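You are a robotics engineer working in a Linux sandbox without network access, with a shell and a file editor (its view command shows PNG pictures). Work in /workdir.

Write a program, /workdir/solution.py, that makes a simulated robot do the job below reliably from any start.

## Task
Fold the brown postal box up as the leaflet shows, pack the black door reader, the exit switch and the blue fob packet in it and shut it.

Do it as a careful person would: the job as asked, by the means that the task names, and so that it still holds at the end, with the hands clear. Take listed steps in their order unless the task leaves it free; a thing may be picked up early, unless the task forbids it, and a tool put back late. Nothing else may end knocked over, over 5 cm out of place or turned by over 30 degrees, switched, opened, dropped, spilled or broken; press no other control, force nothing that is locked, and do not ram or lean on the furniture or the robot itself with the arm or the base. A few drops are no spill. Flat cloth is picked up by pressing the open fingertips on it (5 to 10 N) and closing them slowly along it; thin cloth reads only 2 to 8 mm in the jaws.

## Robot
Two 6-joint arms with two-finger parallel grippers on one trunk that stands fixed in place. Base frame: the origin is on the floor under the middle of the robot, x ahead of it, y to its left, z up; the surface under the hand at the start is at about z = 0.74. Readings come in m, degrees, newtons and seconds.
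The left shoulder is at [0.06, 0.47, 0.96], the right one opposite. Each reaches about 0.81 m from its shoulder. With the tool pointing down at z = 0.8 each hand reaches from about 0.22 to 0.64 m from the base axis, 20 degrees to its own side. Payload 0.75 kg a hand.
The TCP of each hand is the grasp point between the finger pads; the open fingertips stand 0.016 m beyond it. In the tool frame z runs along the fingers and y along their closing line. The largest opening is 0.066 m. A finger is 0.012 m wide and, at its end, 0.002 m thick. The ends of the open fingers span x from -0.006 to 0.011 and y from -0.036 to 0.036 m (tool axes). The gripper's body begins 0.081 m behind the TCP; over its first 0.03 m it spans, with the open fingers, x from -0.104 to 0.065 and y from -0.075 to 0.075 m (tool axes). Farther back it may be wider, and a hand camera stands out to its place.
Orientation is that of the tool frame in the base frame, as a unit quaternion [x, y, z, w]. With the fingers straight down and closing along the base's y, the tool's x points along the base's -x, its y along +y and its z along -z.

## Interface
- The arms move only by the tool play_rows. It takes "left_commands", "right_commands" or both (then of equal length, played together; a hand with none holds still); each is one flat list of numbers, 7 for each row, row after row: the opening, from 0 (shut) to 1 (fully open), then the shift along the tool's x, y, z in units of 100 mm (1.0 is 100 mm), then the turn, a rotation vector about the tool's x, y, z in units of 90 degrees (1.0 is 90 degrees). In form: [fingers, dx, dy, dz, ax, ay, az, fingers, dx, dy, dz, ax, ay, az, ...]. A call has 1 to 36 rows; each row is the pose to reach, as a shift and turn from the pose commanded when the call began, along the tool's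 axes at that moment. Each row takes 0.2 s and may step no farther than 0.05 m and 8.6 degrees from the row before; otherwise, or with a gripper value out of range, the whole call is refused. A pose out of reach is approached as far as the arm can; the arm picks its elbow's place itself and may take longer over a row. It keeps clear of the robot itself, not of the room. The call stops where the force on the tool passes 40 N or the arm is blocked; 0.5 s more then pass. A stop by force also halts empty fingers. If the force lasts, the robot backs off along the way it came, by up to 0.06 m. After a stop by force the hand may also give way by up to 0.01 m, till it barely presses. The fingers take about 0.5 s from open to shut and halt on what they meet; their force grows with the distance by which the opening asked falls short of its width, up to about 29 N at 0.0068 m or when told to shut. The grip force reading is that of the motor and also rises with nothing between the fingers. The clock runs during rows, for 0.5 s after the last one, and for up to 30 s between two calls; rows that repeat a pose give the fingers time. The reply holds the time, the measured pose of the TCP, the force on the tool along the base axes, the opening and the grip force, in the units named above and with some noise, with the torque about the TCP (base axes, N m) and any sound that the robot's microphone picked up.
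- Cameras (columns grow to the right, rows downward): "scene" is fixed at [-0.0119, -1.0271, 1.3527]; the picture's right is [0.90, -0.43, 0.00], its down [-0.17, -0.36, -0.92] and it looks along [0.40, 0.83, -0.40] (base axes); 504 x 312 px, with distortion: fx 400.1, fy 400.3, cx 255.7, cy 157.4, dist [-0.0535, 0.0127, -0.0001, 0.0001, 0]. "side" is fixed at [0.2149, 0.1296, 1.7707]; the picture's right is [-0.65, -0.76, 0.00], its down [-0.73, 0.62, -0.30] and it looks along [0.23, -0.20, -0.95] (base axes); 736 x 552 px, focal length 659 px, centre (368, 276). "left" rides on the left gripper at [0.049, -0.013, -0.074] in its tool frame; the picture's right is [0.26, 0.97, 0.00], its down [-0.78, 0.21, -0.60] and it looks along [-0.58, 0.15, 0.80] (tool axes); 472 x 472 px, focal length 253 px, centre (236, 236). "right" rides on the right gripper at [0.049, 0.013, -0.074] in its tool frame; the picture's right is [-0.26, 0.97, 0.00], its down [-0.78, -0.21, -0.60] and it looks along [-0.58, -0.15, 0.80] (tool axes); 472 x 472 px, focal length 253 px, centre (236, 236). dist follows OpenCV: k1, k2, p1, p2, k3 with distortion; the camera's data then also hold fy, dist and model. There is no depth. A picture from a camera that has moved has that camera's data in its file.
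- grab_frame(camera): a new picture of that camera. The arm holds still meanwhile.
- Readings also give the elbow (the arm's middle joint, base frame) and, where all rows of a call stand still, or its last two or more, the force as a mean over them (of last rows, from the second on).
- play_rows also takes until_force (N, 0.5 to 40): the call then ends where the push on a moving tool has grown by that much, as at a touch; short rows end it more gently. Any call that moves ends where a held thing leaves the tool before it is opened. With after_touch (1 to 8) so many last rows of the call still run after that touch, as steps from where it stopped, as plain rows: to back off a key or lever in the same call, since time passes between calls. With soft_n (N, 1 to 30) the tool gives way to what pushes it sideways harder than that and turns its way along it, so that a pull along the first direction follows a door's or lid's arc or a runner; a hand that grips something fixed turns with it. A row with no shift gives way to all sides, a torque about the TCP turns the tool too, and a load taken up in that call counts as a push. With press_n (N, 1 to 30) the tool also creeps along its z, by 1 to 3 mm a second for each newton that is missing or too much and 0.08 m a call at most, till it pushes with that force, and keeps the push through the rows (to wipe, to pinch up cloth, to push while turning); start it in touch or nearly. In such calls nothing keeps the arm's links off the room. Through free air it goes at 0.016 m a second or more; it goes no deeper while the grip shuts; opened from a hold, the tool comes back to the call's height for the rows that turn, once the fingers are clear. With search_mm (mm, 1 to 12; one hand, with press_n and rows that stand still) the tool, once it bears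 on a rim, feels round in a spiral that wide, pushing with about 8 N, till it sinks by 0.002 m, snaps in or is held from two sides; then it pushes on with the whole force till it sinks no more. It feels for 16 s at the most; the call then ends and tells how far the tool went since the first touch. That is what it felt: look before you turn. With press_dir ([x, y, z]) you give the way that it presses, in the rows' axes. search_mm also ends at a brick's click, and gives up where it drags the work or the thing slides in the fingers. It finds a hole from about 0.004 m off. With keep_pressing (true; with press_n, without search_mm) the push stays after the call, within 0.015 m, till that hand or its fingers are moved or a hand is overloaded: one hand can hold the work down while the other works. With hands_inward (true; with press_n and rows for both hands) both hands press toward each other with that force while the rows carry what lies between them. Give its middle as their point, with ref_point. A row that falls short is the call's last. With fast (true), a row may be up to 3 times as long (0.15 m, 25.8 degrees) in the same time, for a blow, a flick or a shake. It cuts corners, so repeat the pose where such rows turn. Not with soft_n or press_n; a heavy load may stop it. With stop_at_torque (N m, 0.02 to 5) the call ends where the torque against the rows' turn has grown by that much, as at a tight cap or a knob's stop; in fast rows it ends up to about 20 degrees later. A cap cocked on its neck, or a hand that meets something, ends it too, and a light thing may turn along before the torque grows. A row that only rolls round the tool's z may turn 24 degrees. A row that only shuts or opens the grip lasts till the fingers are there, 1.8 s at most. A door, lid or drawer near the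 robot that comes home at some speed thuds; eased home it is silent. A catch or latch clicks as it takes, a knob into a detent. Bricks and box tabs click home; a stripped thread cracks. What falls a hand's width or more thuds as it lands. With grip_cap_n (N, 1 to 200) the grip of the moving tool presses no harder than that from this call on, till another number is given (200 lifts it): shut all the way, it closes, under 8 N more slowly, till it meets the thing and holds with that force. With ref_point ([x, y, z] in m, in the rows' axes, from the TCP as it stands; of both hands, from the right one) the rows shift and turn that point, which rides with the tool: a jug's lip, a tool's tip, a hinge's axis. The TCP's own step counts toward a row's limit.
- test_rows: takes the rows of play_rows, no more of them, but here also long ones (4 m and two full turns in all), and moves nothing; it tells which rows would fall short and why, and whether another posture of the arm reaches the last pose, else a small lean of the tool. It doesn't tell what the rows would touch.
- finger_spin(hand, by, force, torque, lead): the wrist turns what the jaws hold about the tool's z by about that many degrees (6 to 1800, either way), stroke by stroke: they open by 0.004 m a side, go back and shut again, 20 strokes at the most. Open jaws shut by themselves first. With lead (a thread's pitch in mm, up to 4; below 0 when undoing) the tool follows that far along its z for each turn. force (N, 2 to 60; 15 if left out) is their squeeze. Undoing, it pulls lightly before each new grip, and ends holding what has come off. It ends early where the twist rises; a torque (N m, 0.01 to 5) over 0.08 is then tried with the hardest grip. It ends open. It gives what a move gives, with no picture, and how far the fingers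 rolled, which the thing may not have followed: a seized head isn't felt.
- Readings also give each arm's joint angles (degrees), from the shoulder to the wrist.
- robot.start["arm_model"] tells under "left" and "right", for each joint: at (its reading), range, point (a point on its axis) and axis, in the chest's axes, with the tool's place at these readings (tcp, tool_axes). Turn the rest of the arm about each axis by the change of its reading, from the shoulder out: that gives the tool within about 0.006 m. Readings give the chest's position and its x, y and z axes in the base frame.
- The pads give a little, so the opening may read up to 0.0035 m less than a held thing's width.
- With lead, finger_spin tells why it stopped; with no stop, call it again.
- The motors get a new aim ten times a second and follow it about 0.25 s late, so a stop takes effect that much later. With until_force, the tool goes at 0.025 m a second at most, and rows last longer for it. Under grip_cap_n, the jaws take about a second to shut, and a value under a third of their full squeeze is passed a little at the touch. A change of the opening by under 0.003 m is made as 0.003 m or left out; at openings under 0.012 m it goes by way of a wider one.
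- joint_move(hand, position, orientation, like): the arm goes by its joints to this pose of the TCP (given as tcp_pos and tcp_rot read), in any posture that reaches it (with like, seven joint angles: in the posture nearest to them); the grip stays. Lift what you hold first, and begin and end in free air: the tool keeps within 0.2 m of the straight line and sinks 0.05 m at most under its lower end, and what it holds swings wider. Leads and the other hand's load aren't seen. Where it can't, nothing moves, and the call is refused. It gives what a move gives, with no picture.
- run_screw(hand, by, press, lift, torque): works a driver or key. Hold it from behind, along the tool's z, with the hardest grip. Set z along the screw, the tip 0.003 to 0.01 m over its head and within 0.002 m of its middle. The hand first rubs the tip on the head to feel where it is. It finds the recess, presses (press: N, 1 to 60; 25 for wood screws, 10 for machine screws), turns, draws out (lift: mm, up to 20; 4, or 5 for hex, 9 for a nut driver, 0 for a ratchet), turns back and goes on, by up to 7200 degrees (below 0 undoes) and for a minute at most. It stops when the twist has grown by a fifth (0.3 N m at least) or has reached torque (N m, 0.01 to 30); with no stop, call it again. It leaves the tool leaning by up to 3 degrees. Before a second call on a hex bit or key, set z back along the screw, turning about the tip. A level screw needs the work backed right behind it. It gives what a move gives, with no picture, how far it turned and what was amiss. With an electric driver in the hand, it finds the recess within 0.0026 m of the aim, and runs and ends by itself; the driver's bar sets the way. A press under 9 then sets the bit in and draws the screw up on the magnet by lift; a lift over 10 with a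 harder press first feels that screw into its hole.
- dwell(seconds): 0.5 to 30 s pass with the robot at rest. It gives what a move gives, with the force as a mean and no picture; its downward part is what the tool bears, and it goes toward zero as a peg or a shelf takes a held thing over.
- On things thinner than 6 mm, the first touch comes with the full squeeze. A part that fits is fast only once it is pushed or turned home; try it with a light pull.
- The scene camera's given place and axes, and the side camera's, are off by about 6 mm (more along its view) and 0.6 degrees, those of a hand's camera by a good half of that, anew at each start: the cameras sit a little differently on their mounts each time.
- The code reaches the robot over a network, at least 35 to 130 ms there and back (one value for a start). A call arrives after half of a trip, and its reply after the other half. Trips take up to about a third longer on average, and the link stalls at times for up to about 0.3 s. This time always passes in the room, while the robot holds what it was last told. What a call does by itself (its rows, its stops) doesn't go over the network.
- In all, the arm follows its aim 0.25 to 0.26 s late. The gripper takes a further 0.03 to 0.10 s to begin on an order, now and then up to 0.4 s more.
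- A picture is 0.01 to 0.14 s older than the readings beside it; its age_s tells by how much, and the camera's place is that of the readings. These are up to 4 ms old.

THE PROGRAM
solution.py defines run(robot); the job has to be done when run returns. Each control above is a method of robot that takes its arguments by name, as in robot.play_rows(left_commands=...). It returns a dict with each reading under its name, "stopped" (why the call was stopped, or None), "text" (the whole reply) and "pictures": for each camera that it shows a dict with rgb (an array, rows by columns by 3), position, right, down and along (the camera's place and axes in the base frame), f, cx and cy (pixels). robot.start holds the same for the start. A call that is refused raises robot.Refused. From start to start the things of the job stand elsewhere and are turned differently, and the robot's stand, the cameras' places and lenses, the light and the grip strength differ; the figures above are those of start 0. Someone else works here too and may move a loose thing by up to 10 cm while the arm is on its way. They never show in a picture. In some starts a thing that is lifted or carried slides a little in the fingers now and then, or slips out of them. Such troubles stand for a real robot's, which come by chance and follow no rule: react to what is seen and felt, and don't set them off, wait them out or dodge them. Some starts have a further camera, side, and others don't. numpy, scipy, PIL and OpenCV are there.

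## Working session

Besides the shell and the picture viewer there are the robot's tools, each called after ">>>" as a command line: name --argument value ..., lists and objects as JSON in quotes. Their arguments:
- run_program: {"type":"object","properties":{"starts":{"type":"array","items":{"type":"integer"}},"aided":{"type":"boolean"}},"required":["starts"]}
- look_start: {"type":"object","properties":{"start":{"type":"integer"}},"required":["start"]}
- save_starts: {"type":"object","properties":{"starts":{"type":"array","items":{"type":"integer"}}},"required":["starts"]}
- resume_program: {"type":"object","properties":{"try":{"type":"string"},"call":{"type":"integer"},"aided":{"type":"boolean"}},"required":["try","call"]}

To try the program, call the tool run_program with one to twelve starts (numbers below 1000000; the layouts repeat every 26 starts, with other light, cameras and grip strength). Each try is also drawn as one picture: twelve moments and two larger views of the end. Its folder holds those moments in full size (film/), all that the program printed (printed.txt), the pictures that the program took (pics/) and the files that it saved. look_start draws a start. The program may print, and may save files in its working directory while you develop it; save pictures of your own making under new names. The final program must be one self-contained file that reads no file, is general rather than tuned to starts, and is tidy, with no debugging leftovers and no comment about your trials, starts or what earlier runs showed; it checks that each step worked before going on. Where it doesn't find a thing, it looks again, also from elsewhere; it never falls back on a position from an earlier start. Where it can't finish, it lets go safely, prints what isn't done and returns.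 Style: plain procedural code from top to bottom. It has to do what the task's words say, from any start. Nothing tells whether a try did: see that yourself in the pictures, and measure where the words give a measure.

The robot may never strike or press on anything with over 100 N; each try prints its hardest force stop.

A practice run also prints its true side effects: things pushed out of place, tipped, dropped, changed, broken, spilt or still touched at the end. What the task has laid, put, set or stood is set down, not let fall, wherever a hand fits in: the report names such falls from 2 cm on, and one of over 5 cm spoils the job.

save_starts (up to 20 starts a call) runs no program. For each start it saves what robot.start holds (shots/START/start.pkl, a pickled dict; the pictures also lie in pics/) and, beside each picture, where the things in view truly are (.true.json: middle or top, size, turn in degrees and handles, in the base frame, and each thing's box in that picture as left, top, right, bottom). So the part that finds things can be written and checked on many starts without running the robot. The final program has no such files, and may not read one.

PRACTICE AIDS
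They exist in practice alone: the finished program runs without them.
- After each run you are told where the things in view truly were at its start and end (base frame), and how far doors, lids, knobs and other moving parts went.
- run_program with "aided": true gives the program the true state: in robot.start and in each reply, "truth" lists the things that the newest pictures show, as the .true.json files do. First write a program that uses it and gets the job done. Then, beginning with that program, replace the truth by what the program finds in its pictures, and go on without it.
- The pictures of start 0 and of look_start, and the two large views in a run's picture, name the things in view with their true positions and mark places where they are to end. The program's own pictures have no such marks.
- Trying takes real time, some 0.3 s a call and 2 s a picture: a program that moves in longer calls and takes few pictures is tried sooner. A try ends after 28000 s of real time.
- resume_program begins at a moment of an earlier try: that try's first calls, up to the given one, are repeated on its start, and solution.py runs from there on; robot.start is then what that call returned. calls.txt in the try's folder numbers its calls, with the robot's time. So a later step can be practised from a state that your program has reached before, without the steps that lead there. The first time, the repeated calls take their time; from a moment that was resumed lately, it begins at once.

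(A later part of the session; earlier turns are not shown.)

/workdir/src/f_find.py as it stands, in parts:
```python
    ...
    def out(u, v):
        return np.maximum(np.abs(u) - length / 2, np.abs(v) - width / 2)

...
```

>>> run_program --starts '[52,55,57,60,62,67]' --aided true

```text
start 52: the program ran to its end; ended at 703 s after 331 calls; force stops 0; side effects: none; picture: runs/060_start52/film.png
truly, at the start (base frame, m): brown postal box middle [0.5, 0.2, 0.741], turned -180.0 degrees; black door reader middle [0.563, -0.262, 0.757], turned -89.0 degrees; brown postal box inside top [0.5, 0.198, 0.743], turned -180.0 degrees; exit switch middle [0.478, -0.264, 0.757], turned -89.0 degrees; blue fob packet middle [0.395, -0.266, 0.756], turned -89.0 degrees; brown postal box right back ear middle [0.385, 0.094, 0.741], turned to 0.0 degrees (shut 90.0, open 0.0); brown postal box right lid wing middle [0.395, -0.01, 0.741], turned to 0.0 degrees (shut 90.0, open 0.0); brown postal box right side middle [0.384, 0.2, 0.741], turned to 0.0 degrees (shut 90.0, open 0.0); brown postal box lid flap middle [0.5, -0.103, 0.741], turned to 0.0 degrees (shut 90.0, open 0.0); brown postal box back wall middle [0.5, 0.094, 0.741], turned to -0.0 degrees (shut 90.0, open 0.0); order board middle [0.473, -0.264, 0.744], turned -89.0 degrees; brown postal box lid middle [0.5, -0.007, 0.741], turned to 0.0 degrees (shut 90.0, open 0.0); brown postal box right front ear middle [0.384, 0.307, 0.741], turned to -0.0 degrees (shut 90.0, open 0.0); brown postal box front wall middle [0.5, 0.305, 0.741], turned to -0.0 degrees (shut 90.0, open 0.0); brown postal box left back ear middle [0.615, 0.094, 0.741], turned to 0.0 degrees (shut 90.0, open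 0.0); brown postal box left lid wing middle [0.605, -0.01, 0.741], turned to 0.0 degrees (shut 90.0, open 0.0)
truly, at the end (base frame, m): brown postal box middle [0.399, 0.234, 0.741], turned 167.0 degrees; black door reader middle [0.563, -0.262, 0.757], turned -89.0 degrees; brown postal box inside top [0.398, 0.232, 0.743], turned 167.0 degrees; exit switch middle [0.478, -0.264, 0.757], turned -89.0 degrees; blue fob packet middle [0.395, -0.266, 0.756], turned -89.0 degrees; brown postal box inner wall middle [0.42, 0.329, 0.79], turned to 74.8 degrees (shut 90.0, open 0.0); brown postal box right front ear middle [0.356, 0.325, 0.765], turned to 87.5 degrees (shut 90.0, open 0.0); brown postal box wall top middle [0.425, 0.349, 0.777], turned to 39.4 degrees (shut 90.0, open 0.0); brown postal box right side middle [0.31, 0.254, 0.766], turned to 90.7 degrees (shut 90.0, open 0.0); brown postal box front wall middle [0.421, 0.331, 0.757], turned to 41.0 degrees (shut 90.0, open 0.0); brown postal box left front ear middle [0.476, 0.297, 0.765], turned to 89.3 degrees (shut 90.0, open 0.0); brown postal box right back ear middle [0.319, 0.172, 0.765], turned to 89.4 degrees (shut 90.0, open 0.0); order board middle [0.473, -0.264, 0.744], turned -89.0 degrees; brown postal box left side middle [0.487, 0.214, 0.766], turned to 90.9 degrees (shut 90.0, open 0.0); brown postal box left back ear middle [0.444, 0.143, 0.765], turned to 89.1 degrees (shut 90.0, open 0.0); brown postal box back wall middle [0.375, 0.131, 0.745], turned to 8.7 degrees (shut 90.0, open 0.0)
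truly, parts that move: brown postal box right back ear turns from 90 (shut) to 0 (open) degrees: 0 at the start, -70.7 to 153.1 on the way, 89.4 at the end; brown postal box right lid wing turns from 90 (shut) to 0 (open) degrees: 0 at the start, 0 to 0 on the way, 0 at the end; brown postal box right side turns from 90 (shut) to 0 (open) degrees: 0 at the start, 0 to 158.3 on the way, 90.7 at the end; brown postal box lid flap turns from 90 (shut) to 0 (open) degrees: 0 at the start, 0 to 0.3 on the way, 0.3 at the end; brown postal box back wall turns from 90 (shut) to 0 (open) degrees: -0 at the start, -0.7 to 31.6 on the way, 8.7 at the end; brown postal box lid turns from 90 (shut) to 0 (open) degrees: 0 at the start, -1.2 to 4.9 on the way, -1.1 at the end; brown postal box right front ear turns from 90 (shut) to 0 (open) degrees: -0 at the start, -70.7 to 151.4 on the way, 87.5 at the end; brown postal box front wall turns from 90 (shut) to 0 (open) degrees: -0 at the start, -0.1 to 90.1 on the way, 41 at the end

start 55: the program ran to its end; ended at 1189 s after 569 calls; force stops 0; side effects: none; picture: runs/060_start55/film.png
truly, at the start (base frame, m): brown postal box middle [0.45, 0.05, 0.741], turned -180.0 degrees; black door reader middle [0.522, -0.401, 0.757], turned -90.0 degrees; brown postal box inside top [0.45, 0.048, 0.743], turned -180.0 degrees; exit switch middle [0.437, -0.401, 0.757], turned -90.0 degrees; blue fob packet middle [0.354, -0.4, 0.756], turned -90.0 degrees; order board middle [0.432, -0.401, 0.744], turned -90.0 degrees; brown postal box right side middle [0.334, 0.05, 0.741], turned to 0.0 degrees (shut 90.0, open 0.0); brown postal box lid flap middle [0.45, -0.253, 0.741], turned to 0.0 degrees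 (shut 90.0, open 0.0); brown postal box right back ear middle [0.335, -0.056, 0.741], turned to 0.0 degrees (shut 90.0, open 0.0); brown postal box right front ear middle [0.334, 0.157, 0.741], turned to -0.0 degrees (shut 90.0, open 0.0); brown postal box back wall middle [0.45, -0.056, 0.741], turned to -0.0 degrees (shut 90.0, open 0.0); brown postal box lid middle [0.45, -0.157, 0.741], turned to 0.0 degrees (shut 90.0, open 0.0); brown postal box right lid wing middle [0.345, -0.16, 0.741], turned to 0.0 degrees (shut 90.0, open 0.0); brown postal box front wall middle [0.45, 0.155, 0.741], turned to -0.0 degrees (shut 90.0, open 0.0); brown postal box wall top middle [0.45, 0.183, 0.741], turned to -0.0 degrees (shut 90.0, open 0.0); brown postal box left lid wing middle [0.555, -0.16, 0.741], turned to 0.0 degrees (shut 90.0, open 0.0)
truly, at the end (base frame, m): brown postal box middle [0.379, 0.06, 0.741], turned 178.0 degrees; black door reader middle [0.382, 0.012, 0.752], turned 178.0 degrees; brown postal box inside top [0.379, 0.058, 0.743], turned 178.0 degrees; exit switch middle [0.41, 0.079, 0.752], turned -92.0 degrees; blue fob packet middle [0.347, 0.078, 0.751], turned -92.0 degrees; order board middle [0.433, -0.4, 0.744], turned -90.0 degrees; brown postal box wall top middle [0.381, 0.138, 0.789], turned to 91.7 degrees (shut 90.0, open 0.0); brown postal box front wall middle [0.382, 0.141, 0.766], turned to 89.4 degrees (shut 90.0, open 0.0); brown postal box inner wall middle [0.381, 0.134, 0.766], turned to 87.5 degrees (shut 90.0, open 0.0); brown postal box lid flap middle [0.381, 0.13, 0.767], turned to 86.0 degrees (shut 90.0, open 0.0); brown postal box left front ear middle [0.444, 0.136, 0.766], turned to 89.6 degrees (shut 90.0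, open 0.0); brown postal box lid middle [0.379, 0.053, 0.788], turned to 93.7 degrees (shut 90.0, open 0.0); brown postal box right side middle [0.288, 0.062, 0.766], turned to 90.0 degrees (shut 90.0, open 0.0); brown postal box right lid wing middle [0.292, 0.058, 0.769], turned to 90.8 degrees (shut 90.0, open 0.0); brown postal box back wall middle [0.377, -0.023, 0.766], turned to 87.5 degrees (shut 90.0, open 0.0); brown postal box right back ear middle [0.312, -0.017, 0.765], turned to 89.6 degrees (shut 90.0, open 0.0)
truly, parts that move: brown postal box right side turns from 90 (shut) to 0 (open) degrees: 0 at the start, 0 to 159.3 on the way, 90 at the end; brown postal box lid flap turns from 90 (shut) to 0 (open) degrees: 0 at the start, 0 to 126.9 on the way, 86 at the end; brown postal box right back ear turns from 90 (shut) to 0 (open) degrees: 0 at the start, -73.8 to 153.2 on the way, 89.6 at the end; brown postal box right front ear turns from 90 (shut) to 0 (open) degrees: -0 at the start, -73.8 to 150.2 on the way, 89.6 at the end; brown postal box back wall turns from 90 (shut) to 0 (open) degrees: -0 at the start, -0.5 to 90.5 on the way, 87.5 at the end; brown postal box lid turns from 90 (shut) to 0 (open) degrees: 0 at the start, -0.2 to 93.9 on the way, 93.7 at the end; brown postal box right lid wing turns from 90 (shut) to 0 (open) degrees: 0 at the start, 0 to 161.7 on the way, 90.8 at the end; brown postal box front wall turns from 90 (shut) to 0 (open) degrees: -0 at the start, -0.2 to 90.7 on the way, 89.4 at the end

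start 57: the program ran to its end; ended at 1035 s after 511 calls; force stops 0; side effects: none; picture: runs/060_start57/film.png
truly, at the start (base frame, m): brown postal box middle [0.35, 0.15, 0.741], turned -180.0 degrees; black door reader middle [0.241, -0.305, 0.757], turned 81.0 degrees; brown postal box inside top [0.35, 0.148, 0.743], turned -180.0 degrees; exit switch middle [0.325, -0.318, 0.757], turned 81.0 degrees; blue fob packet middle [0.407, -0.33, 0.756], turned 81.0 degrees; order board middle [0.33, -0.318, 0.744], turned 81.0 degrees; brown postal box back wall middle [0.35, 0.044, 0.741], turned to -0.0 degrees (shut 90.0, open 0.0); brown postal box lid flap middle [0.35, -0.153, 0.741], turned to 0.0 degrees (shut 90.0, open 0.0); brown postal box lid middle [0.35, -0.057, 0.741], turned to 0.0 degrees (shut 90.0, open 0.0); brown postal box left back ear middle [0.465, 0.044, 0.741], turned to 0.0 degrees (shut 90.0, open 0.0); brown postal box right back ear middle [0.235, 0.044, 0.741], turned to 0.0 degrees (shut 90.0, open 0.0); brown postal box left lid wing middle [0.455, -0.06, 0.741], turned to 0.0 degrees (shut 90.0, open 0.0); brown postal box right lid wing middle [0.245, -0.06, 0.741], turned to 0.0 degrees (shut 90.0, open 0.0); brown postal box left side middle [0.466, 0.15, 0.741], turned to 0.0 degrees (shut 90.0, open 0.0); brown postal box right side middle [0.234, 0.15, 0.741], turned to 0.0 degrees (shut 90.0, open 0.0); brown postal box front wall middle [0.35, 0.255, 0.741], turned to -0.0 degrees (shut 90.0, open 0.0)
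truly, at the end (base frame, m): brown postal box middle [0.379, 0.058, 0.741], turned 179.0 degrees; black door reader middle [0.378, 0.012, 0.752], turned -2.0 degrees; brown postal box inside top [0.379, 0.056, 0.743], turned 179.0 degrees; exit switch middle [0.416, 0.079, 0.752], turned 88.0 degrees; blue fob packet middle [0.346, 0.077, 0.751], turned 88.0 degrees; order board middle [0.33, -0.318, 0.744], turned 81.0 degrees; brown postal box wall top middle [0.381, 0.136, 0.789], turned to 91.8 degrees (shut 90.0, open 0.0); brown postal box right front ear middle [0.319, 0.138, 0.765], turned to 89.6 degrees (shut 90.0, open 0.0); brown postal box front wall middle [0.381, 0.14, 0.766], turned to 89.4 degrees (shut 90.0, open 0.0); brown postal box inner wall middle [0.381, 0.132, 0.766], turned to 87.3 degrees (shut 90.0, open 0.0); brown postal box lid flap middle [0.381, 0.128, 0.766], turned to 85.7 degrees (shut 90.0, open 0.0); brown postal box left front ear middle [0.443, 0.135, 0.765], turned to 89.6 degrees (shut 90.0, open 0.0); brown postal box lid middle [0.379, 0.051, 0.787], turned to 94.0 degrees (shut 90.0, open 0.0); brown postal box right side middle [0.288, 0.06, 0.766], turned to 90.2 degrees (shut 90.0, open 0.0); brown postal box right lid wing middle [0.292, 0.056, 0.769], turned to 90.5 degrees (shut 90.0, open 0.0); brown postal box back wall middle [0.377, -0.025, 0.766], turned to 87.5 degrees (shut 90.0, open 0.0)
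truly, parts that move: brown postal box back wall turns from 90 (shut) to 0 (open) degrees: -0 at the start, -0.6 to 90.5 on the way, 87.5 at the end; brown postal box lid flap turns from 90 (shut) to 0 (open) degrees: 0 at the start, 0 to 128.7 on the way, 85.7 at the end; brown postal box lid turns from 90 (shut) to 0 (open) degrees: 0 at the start, -0.9 to 94.1 on the way, 94 at the end; brown postal box left back ear turns from 90 (shut) to 0 (open) degrees: 0 at the start, -71.5 to 151.8 on the way, 89.4 at the end; brown postal box right back ear turns from 90 (shut) to 0 (open) degrees: 0 at the start, -68 to 154.9 on the way, 90.1 at the end; brown postal box left lid wing turns from 90 (shut) to 0 (open) degrees: 0 at the start, 0 to 171.6 on the way, 99.8 at the end; brown postal box right lid wing turns from 90 (shut) to 0 (open) degrees: 0 at the start, 0 to 161.9 on the way, 90.5 at the end; brown postal box left side turns from 90 (shut) to 0 (open) degrees: 0 at the start, 0 to 158.6 on the way, 90.2 at the end

start 60: the program ran to its end; ended at 1030 s after 493 calls; force stops 0; side effects: none; picture: runs/060_start60/film.png
truly, at the start (base frame, m): brown postal box middle [0.35, 0.05, 0.741], turned -180.0 degrees; black door reader middle [0.425, -0.371, 0.757], turned -84.0 degrees; brown postal box inside top [0.35, 0.048, 0.743], turned -180.0 degrees; exit switch middle [0.341, -0.38, 0.757], turned -84.0 degrees; blue fob packet middle [0.258, -0.389, 0.756], turned -84.0 degrees; order board middle [0.336, -0.381, 0.744], turned -84.0 degrees; brown postal box lid flap middle [0.35, -0.253, 0.741], turned to 0.0 degrees (shut 90.0, open 0.0); brown postal box right back ear middle [0.235, -0.056, 0.741], turned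 to 0.0 degrees (shut 90.0, open 0.0); brown postal box right side middle [0.234, 0.05, 0.741], turned to 0.0 degrees (shut 90.0, open 0.0); brown postal box back wall middle [0.35, -0.056, 0.741], turned to -0.0 degrees (shut 90.0, open 0.0); brown postal box right lid wing middle [0.245, -0.16, 0.741], turned to 0.0 degrees (shut 90.0, open 0.0); brown postal box lid middle [0.35, -0.157, 0.741], turned to 0.0 degrees (shut 90.0, open 0.0); brown postal box right front ear middle [0.234, 0.157, 0.741], turned to -0.0 degrees (shut 90.0, open 0.0); brown postal box front wall middle [0.35, 0.155, 0.741], turned to -0.0 degrees (shut 90.0, open 0.0); brown postal box left back ear middle [0.465, -0.056, 0.741], turned to 0.0 degrees (shut 90.0, open 0.0); brown postal box left side middle [0.466, 0.05, 0.741], turned to 0.0 degrees (shut 90.0, open 0.0)
truly, at the end (base frame, m): brown postal box middle [0.378, 0.059, 0.741], turned -179.0 degrees; black door reader middle [0.379, 0.013, 0.752], turned -180.0 degrees; brown postal box inside top [0.378, 0.057, 0.743], turned -179.0 degrees; exit switch middle [0.411, 0.082, 0.752], turned -89.0 degrees; blue fob packet middle [0.349, 0.079, 0.751], turned -90.0 degrees; order board middle [0.336, -0.381, 0.744], turned -84.0 degrees; brown postal box wall top middle [0.378, 0.138, 0.789], turned to 91.4 degrees (shut 90.0, open 0.0); brown postal box right front ear middle [0.315, 0.137, 0.765], turned to 89.6 degrees (shut 90.0, open 0.0); brown postal box front wall middle [0.378, 0.141, 0.766], turned to 89.4 degrees (shut 90.0, open 0.0); brown postal box inner wall middle [0.378, 0.134, 0.766], turned to 87.8 degrees (shut 90.0, open 0.0); brown postal box lid flap middle [0.378, 0.129, 0.763], turned to 84.8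 degrees (shut 90.0, open 0.0); brown postal box left front ear middle [0.44, 0.138, 0.765], turned to 89.6 degrees (shut 90.0, open 0.0); brown postal box lid middle [0.379, 0.052, 0.786], turned to 94.9 degrees (shut 90.0, open 0.0); brown postal box right side middle [0.287, 0.058, 0.766], turned to 90.2 degrees (shut 90.0, open 0.0); brown postal box right lid wing middle [0.292, 0.053, 0.768], turned to 90.2 degrees (shut 90.0, open 0.0); brown postal box back wall middle [0.379, -0.024, 0.766], turned to 87.6 degrees (shut 90.0, open 0.0)
truly, parts that move: brown postal box lid flap turns from 90 (shut) to 0 (open) degrees: 0 at the start, 0 to 126.8 on the way, 84.8 at the end; brown postal box right back ear turns from 90 (shut) to 0 (open) degrees: 0 at the start, -72.6 to 153.7 on the way, 89.4 at the end; brown postal box right side turns from 90 (shut) to 0 (open) degrees: 0 at the start, 0 to 159 on the way, 90.2 at the end; brown postal box back wall turns from 90 (shut) to 0 (open) degrees: -0 at the start, -0.8 to 90.5 on the way, 87.6 at the end; brown postal box right lid wing turns from 90 (shut) to 0 (open) degrees: 0 at the start, 0 to 158.2 on the way, 90.2 at the end; brown postal box lid turns from 90 (shut) to 0 (open) degrees: 0 at the start, -0.2 to 95 on the way, 94.9 at the end; brown postal box right front ear turns from 90 (shut) to 0 (open) degrees: -0 at the start, -72.6 to 152.9 on the way, 89.6 at the end; brown postal box front wall turns from 90 (shut) to 0 (open) degrees: -0 at the start, -0.6 to 90.6 on the way, 89.4 at the end

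start 62: the program ran to its end; ended at 425 s after 211 calls; force stops 0; side effects: none; picture: runs/060_start62/film.png
truly, at the start (base frame, m): brown postal box middle [0.45, 0.15, 0.741], turned -180.0 degrees; black door reader middle [0.536, -0.307, 0.757], turned -96.0 degrees; brown postal box inside top [0.45, 0.148, 0.743], turned -180.0 degrees; exit switch middle [0.452, -0.298, 0.757], turned -96.0 degrees; blue fob packet middle [0.369, -0.289, 0.756], turned -96.0 degrees; order board middle [0.447, -0.297, 0.744], turned -96.0 degrees; brown postal box right side middle [0.334, 0.15, 0.741], turned to 0.0 degrees (shut 90.0, open 0.0); brown postal box right back ear middle [0.335, 0.044, 0.741], turned to 0.0 degrees (shut 90.0, open 0.0); brown postal box lid flap middle [0.45, -0.153, 0.741], turned to 0.0 degrees (shut 90.0, open 0.0); brown postal box back wall middle [0.45, 0.044, 0.741], turned to -0.0 degrees (shut 90.0, open 0.0); brown postal box right front ear middle [0.334, 0.257, 0.741], turned to -0.0 degrees (shut 90.0, open 0.0); brown postal box right lid wing middle [0.345, -0.06, 0.741], turned to 0.0 degrees (shut 90.0, open 0.0); brown postal box front wall middle [0.45, 0.255, 0.741], turned to -0.0 degrees (shut 90.0, open 0.0); brown postal box wall top middle [0.45, 0.283, 0.741], turned to -0.0 degrees (shut 90.0, open 0.0); brown postal box lid middle [0.45, -0.057, 0.741], turned to 0.0 degrees (shut 90.0, open 0.0); brown postal box inner wall middle [0.45, 0.31, 0.741], turned to 0.0 degrees (shut 90.0, open 0.0)
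truly, at the end (base frame, m): brown postal box middle [0.397, 0.207, 0.742], turned -178.0 degrees; black door reader middle [0.536, -0.307, 0.757], turned -96.0 degrees; brown postal box inside top [0.397, 0.206, 0.743], turned -178.0 degrees; exit switch middle [0.452, -0.298, 0.757], turned -96.0 degrees; blue fob packet middle [0.369, -0.289, 0.756], turned -96.0 degrees; brown postal box right front ear middle [0.332, 0.282, 0.766], turned to 91.6 degrees (shut 90.0, open 0.0); brown postal box inner wall middle [0.391, 0.367, 0.742], turned to 0.1 degrees (shut 90.0, open 0.0); brown postal box wall top middle [0.392, 0.34, 0.742], turned to 0.2 degrees (shut 90.0, open 0.0); brown postal box front wall middle [0.393, 0.313, 0.742], turned to 0.0 degrees (shut 90.0, open 0.0); brown postal box left front ear middle [0.459, 0.286, 0.768], turned to 92.9 degrees (shut 90.0, open 0.0); brown postal box right side middle [0.305, 0.204, 0.766], turned to 89.9 degrees (shut 90.0, open 0.0); order board middle [0.447, -0.297, 0.744], turned -96.0 degrees; brown postal box left side middle [0.491, 0.211, 0.766], turned to 83.9 degrees (shut 90.0, open 0.0); brown postal box right back ear middle [0.335, 0.125, 0.765], turned to 86.2 degrees (shut 90.0, open 0.0); brown postal box lid flap middle [0.407, -0.095, 0.742], turned to 0.1 degrees (shut 90.0, open 0.0); brown postal box back wall middle [0.4, 0.102, 0.742], turned to -0.0 degrees (shut 90.0, open 0.0)
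truly, parts that move: brown postal box right side turns from 90 (shut) to 0 (open) degrees: 0 at the start, 0 to 158 on the way, 89.9 at the end; brown postal box right back ear turns from 90 (shut) to 0 (open) degrees: 0 at the start, -69.5 to 152.4 on the way, 86.2 at the end; brown postal box lid flap turns from 90 (shut) to 0 (open) degrees: 0 at the start, 0 to 0.1 on the way, 0.1 at the end; brown postal box back wall turns from 90 (shut) to 0 (open) degrees: -0 at the start, -0.1 to 0.1 on the way, -0 at the end; brown postal box right front ear turns from 90 (shut) to 0 (open) degrees: -0 at the start, -69.5 to 155.5 on the way, 91.6 at the end; brown postal box right lid wing turns from 90 (shut) to 0 (open) degrees: 0 at the start, 0 to 0.1 on the way, 0.1 at the end; brown postal box front wall turns from 90 (shut) to 0 (open) degrees: -0 at the start, -0.5 to 0.1 on the way, 0 at the end; brown postal box wall top turns from 90 (shut) to 0 (open) degrees: -0 at the start, -0 to 0.2 on the way, 0.2 at the end

start 67: the program ran to its end; ended at 1282 s after 619 calls; force stops 1, the hardest at 41 N; side effects: none; picture: runs/060_start67/film.png
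truly, at the start (base frame, m): brown postal box middle [0.5, 0.2, 0.741], turned -180.0 degrees; black door reader middle [0.567, -0.272, 0.757], turned -97.0 degrees; brown postal box inside top [0.5, 0.198, 0.743], turned -180.0 degrees; exit switch middle [0.482, -0.262, 0.757], turned -97.0 degrees; blue fob packet middle [0.4, -0.252, 0.756], turned -97.0 degrees; brown postal box right back ear middle [0.385, 0.094, 0.741], turned to 0.0 degrees (shut 90.0, open 0.0); order board middle [0.477, -0.261, 0.744], turned -97.0 degrees; brown postal box lid flap middle [0.5, -0.103, 0.741], turned to 0.0 degrees (shut 90.0, open 0.0); brown postal box right lid wing middle [0.395, -0.01, 0.741], turned to 0.0 degrees (shut 90.0, open 0.0); brown postal box right side middle [0.384, 0.2, 0.741], turned to 0.0 degrees (shut 90.0, open 0.0); brown postal box back wall middle [0.5, 0.094, 0.741], turned to -0.0 degrees (shut 90.0, open 0.0); brown postal box lid middle [0.5, -0.007, 0.741], turned to 0.0 degrees (shut 90.0, open 0.0); brown postal box right front ear middle [0.384, 0.307, 0.741], turned to -0.0 degrees (shut 90.0, open 0.0); brown postal box left lid wing middle [0.605, -0.01, 0.741], turned to 0.0 degrees (shut 90.0, open 0.0); brown postal box front wall middle [0.5, 0.305, 0.741], turned to -0.0 degrees (shut 90.0, open 0.0); brown postal box left back ear middle [0.615, 0.094, 0.741], turned to 0.0 degrees (shut 90.0, open 0.0)
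truly, at the end (base frame, m): brown postal box middle [0.384, 0.057, 0.741], turned 180.0 degrees; black door reader middle [0.382, 0.012, 0.752], turned 179.0 degrees; brown postal box inside top [0.384, 0.055, 0.743], turned 180.0 degrees; exit switch middle [0.415, 0.079, 0.752], turned -90.0 degrees; blue fob packet middle [0.354, 0.074, 0.751], turned -91.0 degrees; order board middle [0.477, -0.261, 0.744], turned -97.0 degrees; brown postal box wall top middle [0.384, 0.135, 0.79], turned to 85.9 degrees (shut 90.0, open 0.0); brown postal box right front ear middle [0.322, 0.135, 0.765], turned to 89.6 degrees (shut 90.0, open 0.0); brown postal box front wall middle [0.384, 0.138, 0.766], turned to 89.4 degrees (shut 90.0, open 0.0); brown postal box inner wall middle [0.384, 0.131, 0.766], turned to 93.3 degrees (shut 90.0, open 0.0); brown postal box lid flap middle [0.384, 0.127, 0.763], turned to 84.8 degrees (shut 90.0, open 0.0); brown postal box left front ear middle [0.446, 0.135, 0.765], turned to 89.6 degrees (shut 90.0, open 0.0); brown postal box lid middle [0.384, 0.049, 0.786], turned to 94.9 degrees (shut 90.0, open 0.0); brown postal box right side middle [0.292, 0.057, 0.766], turned to 90.1 degrees (shut 90.0, open 0.0); brown postal box right lid wing middle [0.297, 0.052, 0.768], turned to 90.3 degrees (shut 90.0, open 0.0); brown postal box back wall middle [0.384, -0.026, 0.766], turned to 87.6 degrees (shut 90.0, open 0.0)
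truly, parts that move: brown postal box right back ear turns from 90 (shut) to 0 (open) degrees: 0 at the start, -70.7 to 153 on the way, 90 at the end; brown postal box lid flap turns from 90 (shut) to 0 (open) degrees: 0 at the start, 0 to 126.3 on the way, 84.8 at the end; brown postal box right lid wing turns from 90 (shut) to 0 (open) degrees: 0 at the start, 0 to 160.7 on the way, 90.3 at the end; brown postal box right side turns from 90 (shut) to 0 (open) degrees: 0 at the start, 0 to 158.3 on the way, 90.1 at the end; brown postal box back wall turns from 90 (shut) to 0 (open) degrees: -0 at the start, -0.8 to 90.5 on the way, 87.6 at the end; brown postal box lid turns from 90 (shut) to 0 (open) degrees: 0 at the start, -1.4 to 94.9 on the way, 94.9 at the end; brown postal box right front ear turns from 90 (shut) to 0 (open) degrees: -0 at the start, -70.7 to 152 on the way, 89.6 at the end; brown postal box left lid wing turns from 90 (shut) to 0 (open) degrees: 0 at the start, 0 to 169.9 on the way, 96.3 at the end
```

```bash
cd /workdir; cat > sm.sh <<'E'
#!/bin/bash
# sm.sh RUN : short summary of each try
for d in runs/$1_*; do echo "== $d $(grep MARK $d/out.txt | tail -1)"; grep -E 'AGAIN|STOP|PRINT|DISAGREES|Error|Trouble|JUMP|ASTRAY' $d/out.txt | cut -c1-${2:-150} | head -${3:-14}; done
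E
chmod +x sm.sh; ./sm.sh 060
```

```text
== runs/060_start52 [220] MARK s3 t=481
[240] AGAIN roll the front wall over
[253] JUMP box [396. 208. 741.] [396. 210. 770.] 178.0 21
[256] JUMP box [402. 217. 777.] [402. 209. 741.] 178.0 0
[261] AGAIN roll the front wall over
[276] JUMP box [398. 211. 742.] [397. 225. 784.] 178.0 32
[279] JUMP box [403. 231. 797.] [394. 234. 741.] 168.0 0
[281] see l [393 219  -9] err [ -2.8 -17.2   2.6] fw=11(52) wt=90(40) iw=90(77) bw=0(9) q 154 0.57 DISAGREES 
[284] see l [390 216 -12] err [ -5.1 -20.   -0.4] fw=7(52) wt=90(40) iw=90(77) bw=0(9) q 255 0.46 DISAGREES 
[287] see l [390 217 -12] err [ -5.2 -18.5  -0.7] fw=15(52) wt=90(40) iw=90(77) bw=0(9) q 290 0.47 DISAGREES 
[287] PRINT the box is not to be seen
[293] AGAIN roll the front wall over
[313] see l [398 226 -11] err [ -1.6 -10.2   1.7] fw=1(41) wt=90(39) iw=90(75) bw=0(9) q 196 0.66 DISAGREES 
[316] see l [398 228 -13] err [-2.4 -7.5 -0. ] fw=17(41) wt=90(39) iw=90(75) bw=0(9) q 359 0.59 DISAGREES 
[319] see l [399 226 -11] err [ -1.3 -10.3   1.4] fw=8(41) wt=90(39) iw=90(75) bw=0(9) q 407 0.65 DISAGREES 
== runs/060_start55 [569] MARK s10 t=1188
[276] AGAIN roll the front wall over
[480] JUMP exit switch [ 438. -401.  757.] [ 488. -389.  757.] -91.0 0
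[481] JUMP exit switch [ 488. -389.  757.] [ 516. -382.  757.] -91.0 0
== runs/060_start57 [511] MARK s10 t=1034
[232] AGAIN roll the front wall over
== runs/060_start60 [493] MARK s10 t=1029
== runs/060_start62 [137] MARK s1 t=248
[172] PRINT the left hand cannot reach [0.5 0.1 0.8]
[178] AGAIN turn the ears in
[182] PRINT the left hand cannot reach [0.5 0.1 0.8]
[188] AGAIN turn the ears in
[191] PRINT the left hand cannot reach [0.5 0.1 0.8]
[197] AGAIN turn the ears in
[199] PRINT the left hand cannot reach [0.5 0.1 0.8]
[205] AGAIN turn the ears in
    else: let_go(); raise Trouble(name)
<run_path>.Trouble: turn the ears in
== runs/060_start67 [619] MARK s10 t=1282
[87] STOP stopped in row 1 (left hand): the force on the tool passed its limit at 41 N (the readings are from after the 
```

```bash
cd /workdir; for s in 52 55 57 60 67; do echo == $s; sed -n '/MARK s3/,/MARK s4/p' runs/060_start$s/out.txt | cut -c1-150 | head -32; done
```

```text
== 52
[220] MARK s3 t=481
[223]    roll -7.8 59.6 37.2 | -8.0 83.9 23.7 | F 1 2 4 g 2.2 [87.2, 67.9, 67.1, 88.0, 89.4] 0 0 1  
[224]    roll -4.9 48.2 10.7 | -4.9 84.2 11.1 | F -3 2 3 g 2.3 [86.9, 71.4, 73.3, 88.3, 89.3] 0 0 1  
[225]    roll -4.2 74.1 10.4 | -4.2 82.5 10.5 | F 2 -2 0 g 21.0 [90.0, 70.7, 109.4, 88.4, 89.6] 0 0 2  
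[227]    drag -4.3 74.2 10.4 | -4.3 82.6 10.5 | F 2 -4 11 g 21.6 [90.0, 70.6, 109.6, 88.4, 89.6] 0 0 1  
[228]    drag -4.3 74.2 10.3 | -4.3 82.6 10.4 | F 2 -2 18 g 21.5 [90.0, 70.6, 109.6, 88.4, 89.6] 0 0 1  
[229]    drag -4.2 74.3 10.3 | -4.3 82.7 10.3 | F 1 -2 23 g 21.4 [90.0, 70.7, 109.4, 88.4, 89.6] 0 0 1  
[230]    drag -4.2 74.3 10.1 | -4.3 82.7 10.1 | F 1 -3 27 g 21.9 [90.0, 71.7, 108.5, 88.4, 89.6] 0 0 1  
[237] see l [401 203  -2] err [-0.3 -0.2 -0. ] fw=50(52) wt=90(41) iw=90(64) q 233 0.81  
[240] see l [402 204  -2] err [ 0.1  0.8 -0.1] fw=51(52) wt=50(41) q 294 1.00  
[240] AGAIN roll the front wall over
[246]    roll -10.8 62.4 37.6 | -11.2 86.8 24.2 | F 0 0 2 g 0.5 [85.0, 53.1, 85.4, 88.4, 89.2] 1 0 1  
[247]    roll -5.5 50.5 9.6 | -5.6 85.2 10.1 | F -3 2 3 g 1.7 [86.1, 53.6, 91.6, 88.8, 89.3] 1 0 1  
[248]    roll -7.9 54.2 7.7 | -7.7 86.6 7.9 | F 3 -6 -8 g 26.4 [85.5, 25.6, 113.7, 89.2, 89.3] -1 2 2  
[250]    drag -9.4 56.0 6.5 | -9.1 87.9 6.8 | F 3 -6 1 g 12.4 [85.8, 27.9, 113.1, 89.3, 89.3] -3 3 1  
[251]    drag -11.2 59.0 3.1 | -11.0 88.2 3.4 | F 3 -5 9 g 11.8 [86.8, 34.5, 111.8, 89.4, 89.4] -4 4 1  
[253] JUMP box [396. 208. 741.] [396. 210. 770.] 178.0 21
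[256] JUMP box [402. 217. 777.] [402. 209. 741.] 178.0 0
[258] see l [403 207  -1] err [ 0.2 -4.1  0.5] fw=44(52) wt=90(32) iw=90(67) q 259 0.79  
[261] see l [403 211  -2] err [ 0.2  0.1 -0. ] fw=50(52) wt=50(32) q 242 0.84  
[261] AGAIN roll the front wall over
[269]    roll -9.4 63.2 37.4 | -9.7 84.8 25.6 | F 0 1 5 g 1.5 [87.5, 54.8, 87.2, 90.0, 89.8] 0 0 1  
[270]    roll -5.5 50.1 9.6 | -5.5 85.3 10.1 | F -3 2 2 g 2.0 [85.0, 49.7, 92.0, 90.0, 89.3] 0 0 1  
[271]    roll -7.8 62.9 6.5 | -7.8 83.6 6.7 | F 3 -6 -2 g 27.8 [90.1, 30.9, 129.3, 90.0, 89.7] -2 0 4  
[273]    drag -9.4 63.3 4.6 | -9.4 84.1 4.8 | F 3 -6 0 g 14.2 [90.1, 30.7, 129.3, 90.0, 89.7] -3 1 3  
[274]    drag -10.7 63.7 2.8 | -10.7 84.4 3.0 | F 3 -6 6 g 13.7 [90.1, 30.8, 129.1, 90.0, 89.7] -4 1 1  
[276] JUMP box [398. 211. 742.] [397. 225. 784.] 178.0 32
[279] JUMP box [403. 231. 797.] [394. 234. 741.] 168.0 0
[281] see l [393 219  -9] err [ -2.8 -17.2   2.6] fw=11(52) wt=90(40) iw=90(77) bw=0(9) q 154 0.57 DISAGREES 
[284] see l [390 216 -12] err [ -5.1 -20.   -0.4] fw=7(52) wt=90(40) iw=90(77) bw=0(9) q 255 0.46 DISAGREES 
[287] see l [390 217 -12] err [ -5.2 -18.5  -0.7] fw=15(52) wt=90(40) iw=90(77) bw=0(9) q 290 0.47 DISAGREES 
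[287] PRINT the box is not to be seen
== 55
[257] MARK s3 t=564
[259]    roll -5.3 58.0 44.6 | -5.3 82.5 30.4 | F -2 3 11 g 4.9 [90.7, 60.6, 54.3, 85.7, 94.8] -1 0 1  
[260]    roll -2.6 47.8 13.4 | -2.6 83.5 13.4 | F -2 2 4 g 0.8 [90.6, 91.8, 51.8, 89.6, 92.7] -1 0 1  
[261]    roll -2.7 63.3 13.0 | -2.6 83.8 13.0 | F 4 -4 -2 g 18.4 [88.7, 89.0, 73.3, 90.1, 89.5] -1 0 2  
[263]    drag -3.1 64.0 12.7 | -3.0 83.9 12.6 | F 3 -4 13 g 12.4 [88.6, 87.0, 76.4, 90.1, 89.5] -1 0 1  
[264]    drag -3.1 64.2 12.5 | -3.0 84.1 12.4 | F 2 -4 17 g 12.4 [88.6, 86.8, 76.7, 90.1, 89.5] -1 0 1  
[265]    drag -3.0 64.2 12.4 | -2.9 84.0 12.3 | F 3 -4 24 g 12.0 [88.6, 86.5, 77.2, 90.1, 89.5] -1 0 1  
[266]    drag -3.1 64.3 11.6 | -3.1 84.2 11.5 | F 4 -5 26 g 12.5 [88.6, 86.2, 77.6, 90.1, 89.5] -1 0 1  
[273] see l [396 204  -2] err [ 0.  -0.6 -0. ] fw=49(52) wt=90(50) iw=90(47) q 238 0.80  
[276] see l [397 204  -2] err [ 0.8 -0.5 -0.1] fw=50(52) iw=63(47) q 287 1.00  
[276] AGAIN roll the front wall over
[281]    roll -7.8 63.1 39.5 | -7.9 85.4 26.8 | F 1 1 6 g 1.8 [90.4, 73.4, 59.6, 90.0, 89.8] -1 2 1  
[282]    roll -4.8 50.1 11.8 | -4.9 87.0 12.1 | F -3 3 3 g 1.8 [86.5, 76.8, 67.0, 90.0, 89.4] -1 2 1  
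[283]    roll -4.5 77.3 11.5 | -4.5 85.7 11.6 | F 2 0 1 g 22.7 [90.0, 70.4, 109.7, 90.0, 89.6] 0 2 1  
[285]    drag -4.4 77.2 11.1 | -4.4 85.8 11.1 | F 2 0 13 g 14.7 [89.9, 71.8, 108.3, 90.0, 89.6] 0 2 1  
[286]    drag -4.5 77.1 10.3 | -4.5 85.7 10.3 | F 3 0 18 g 14.5 [89.7, 78.8, 101.6, 90.0, 89.6] 0 2 1  
[287] heard click, click
[287]    drag -5.0 77.0 8.4 | -5.0 85.7 8.5 | F 4 -2 18 g 13.2 [89.6, 80.6, 99.9, 90.0, 89.6] 0 2 1  
[288]    drag -7.1 77.0 2.9 | -7.1 85.9 3.0 | F 7 -4 17 g 13.9 [90.0, 80.6, 99.9, 90.0, 89.6] 0 2 1  
[295] see l [396 206  -1] err [0.1 0.3 0. ] fw=89(90) wt=90(80) iw=90(99) q 242 1.00  
[298]    seat 1.2 79.7 50.5 | 1.2 79.7 50.5 | F 4 -2 22 g 16.8 [89.5, 94.8, 84.3] 0 0 2  
[299] MARK s4 t=663
== 57
[211] MARK s3 t=455
[215]    roll -5.4 57.9 42.5 | -5.4 82.9 28.1 | F 0 1 8 g 2.2 [90.7, 75.5, 44.9, 87.7, 94.2] -1 0 1  
[216]    roll -3.0 47.8 11.5 | -2.7 83.8 11.3 | F -3 3 5 g 1.9 [90.5, 97.2, 46.6, 90.3, 92.0] -1 0 1  
[217]    roll -2.9 64.0 12.0 | -2.8 83.8 11.8 | F 2 -2 -2 g 20.0 [88.6, 86.7, 76.8, 90.3, 89.5] -1 0 2  
[219]    drag -3.5 65.2 11.0 | -3.3 84.4 10.8 | F 3 -4 13 g 11.0 [88.6, 84.0, 81.0, 90.3, 89.5] -1 0 1  
[220]    drag -3.5 65.3 10.9 | -3.3 84.5 10.7 | F 3 -5 18 g 11.1 [88.6, 83.8, 81.3, 90.3, 89.5] -1 0 1  
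[221]    drag -3.5 65.3 10.5 | -3.3 84.5 10.3 | F 3 -4 23 g 12.0 [88.6, 83.6, 81.7, 90.3, 89.5] -1 0 1  
[222]    drag -3.7 65.2 10.0 | -3.5 84.4 9.8 | F 4 -5 24 g 11.9 [88.6, 83.3, 82.1, 90.3, 89.5] -1 0 1  
[229] see l [396 197   2] err [ 0.3 -0.7 -0.1] fw=49(52) wt=90(51) iw=90(52) q 256 0.82  
[232] see l [397 197   2] err [ 0.6 -0.4 -0.2] fw=50(52) iw=63(52) q 321 1.00  
[232] AGAIN roll the front wall over
[239]    roll -7.2 63.4 38.8 | -7.4 86.0 25.9 | F 2 1 4 g 1.5 [90.1, 70.8, 64.0, 90.2, 91.4] 1 3 1  
[240]    roll -4.7 52.0 10.4 | -4.7 88.3 10.6 | F -3 3 3 g 2.8 [86.5, 73.2, 71.4, 90.2, 90.0] 1 3 1  
[241]    roll -4.3 78.1 10.1 | -4.2 86.5 10.2 | F 0 0 -1 g 21.4 [90.0, 70.5, 109.6, 90.2, 89.6] 1 3 1  
[243]    drag -4.3 77.9 9.6 | -4.3 86.6 9.7 | F 3 0 10 g 12.6 [89.9, 72.3, 107.9, 90.2, 89.6] 1 3 1  
[244]    drag -4.4 78.1 8.7 | -4.4 86.8 8.8 | F 4 -3 16 g 13.1 [89.7, 79.2, 101.2, 90.2, 89.6] 1 3 1  
[245] heard click, click
[245]    drag -4.8 77.9 6.7 | -4.8 86.9 6.7 | F 4 -2 18 g 13.6 [89.6, 80.5, 99.9, 90.2, 89.6] 1 3 1  
[252] see l [397 200   2] err [0.4 0.4 0. ] fw=89(90) wt=90(80) iw=90(99) q 270 1.00  
[256]    seat -0.1 78.6 49.8 | -0.1 78.6 49.8 | F 1 -2 22 g 19.1 [89.4, 94.6, 84.5] -1 0 2  
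[257] MARK s4 t=554
== 60
[217] MARK s3 t=482
[219]    roll -7.8 57.0 42.1 | -7.8 81.1 28.3 | F -2 4 8 g 5.6 [90.4, 79.3, 40.5, 88.1, 93.8] -1 -1 1  
[220]    roll -5.3 45.9 11.5 | -5.1 81.5 11.5 | F -2 1 4 g 1.5 [90.6, 97.8, 47.5, 90.3, 91.7] -1 -1 1  
[221]    roll -4.7 72.6 11.6 | -4.7 81.2 11.6 | F 2 -2 1 g 18.2 [90.0, 70.6, 109.5, 90.3, 89.6] -1 -1 1  
[223]    drag -4.6 72.8 11.6 | -4.6 81.4 11.6 | F 3 -1 14 g 18.0 [89.9, 71.2, 108.9, 90.3, 89.6] -1 -1 1  
[224]    drag -4.6 72.9 11.2 | -4.6 81.5 11.2 | F 1 -3 19 g 17.9 [89.8, 74.9, 105.4, 90.3, 89.6] -1 -1 1  
[225]    drag -4.8 73.1 10.6 | -4.8 81.7 10.6 | F 3 -3 22 g 18.5 [89.6, 79.7, 100.7, 90.3, 89.6] -1 -1 1  
[226] heard click, click
[226]    drag -4.6 73.1 10.1 | -4.6 81.7 10.1 | F 4 -4 25 g 17.7 [89.6, 80.4, 100.1, 90.3, 89.6] -1 -1 1  
[233] see l [403 205   0] err [0.4 0.7 0. ] fw=89(90) wt=90(80) iw=90(99) q 266 1.00  
[237]    seat 0.9 79.1 51.4 | 0.9 79.1 51.4 | F 2 0 25 g 20.6 [89.5, 94.9, 84.3] 0 -1 2  
[238] MARK s4 t=533
== 67
[249] MARK s3 t=544
[252]    roll -7.5 58.3 39.5 | -7.3 81.8 26.3 | F -1 4 7 g 3.0 [90.5, 91.9, 32.8, 90.2, 90.0] 1 0 1  
[253]    roll -3.9 47.4 11.5 | -3.7 82.5 11.7 | F -2 2 5 g 1.7 [90.5, 98.0, 47.6, 90.2, 90.0] 1 0 1  
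[254]    roll -3.6 73.7 12.3 | -3.6 82.0 12.3 | F 1 -2 1 g 20.7 [90.0, 70.8, 109.3, 90.2, 89.6] 1 0 1  
[256]    drag -3.7 73.5 12.0 | -3.7 81.8 12.0 | F 2 -1 15 g 20.9 [89.9, 71.6, 108.6, 90.2, 89.6] 1 0 1  
[257]    drag -3.5 73.8 11.4 | -3.5 82.1 11.4 | F 2 -1 21 g 21.3 [89.8, 76.0, 104.4, 90.2, 89.6] 1 0 1  
[258]    drag -3.6 73.8 11.1 | -3.6 82.1 11.1 | F 4 -1 22 g 20.8 [89.7, 78.3, 102.1, 90.2, 89.6] 1 0 1  
[259] heard click, click
[259]    drag -3.8 73.5 10.3 | -3.7 81.8 10.3 | F 4 -3 28 g 20.3 [89.8, 80.7, 99.8, 90.2, 89.6] 1 0 1  
[266] see l [393 195  -1] err [-0.7  0.2  0.2] fw=89(90) wt=90(80) iw=90(98) q 246 1.00  
[270]    seat 1.5 78.3 50.5 | 1.5 78.3 50.5 | F 2 -2 24 g 24.0 [89.5, 94.9, 84.3] 0 0 2  
[271] MARK s4 t=598
```

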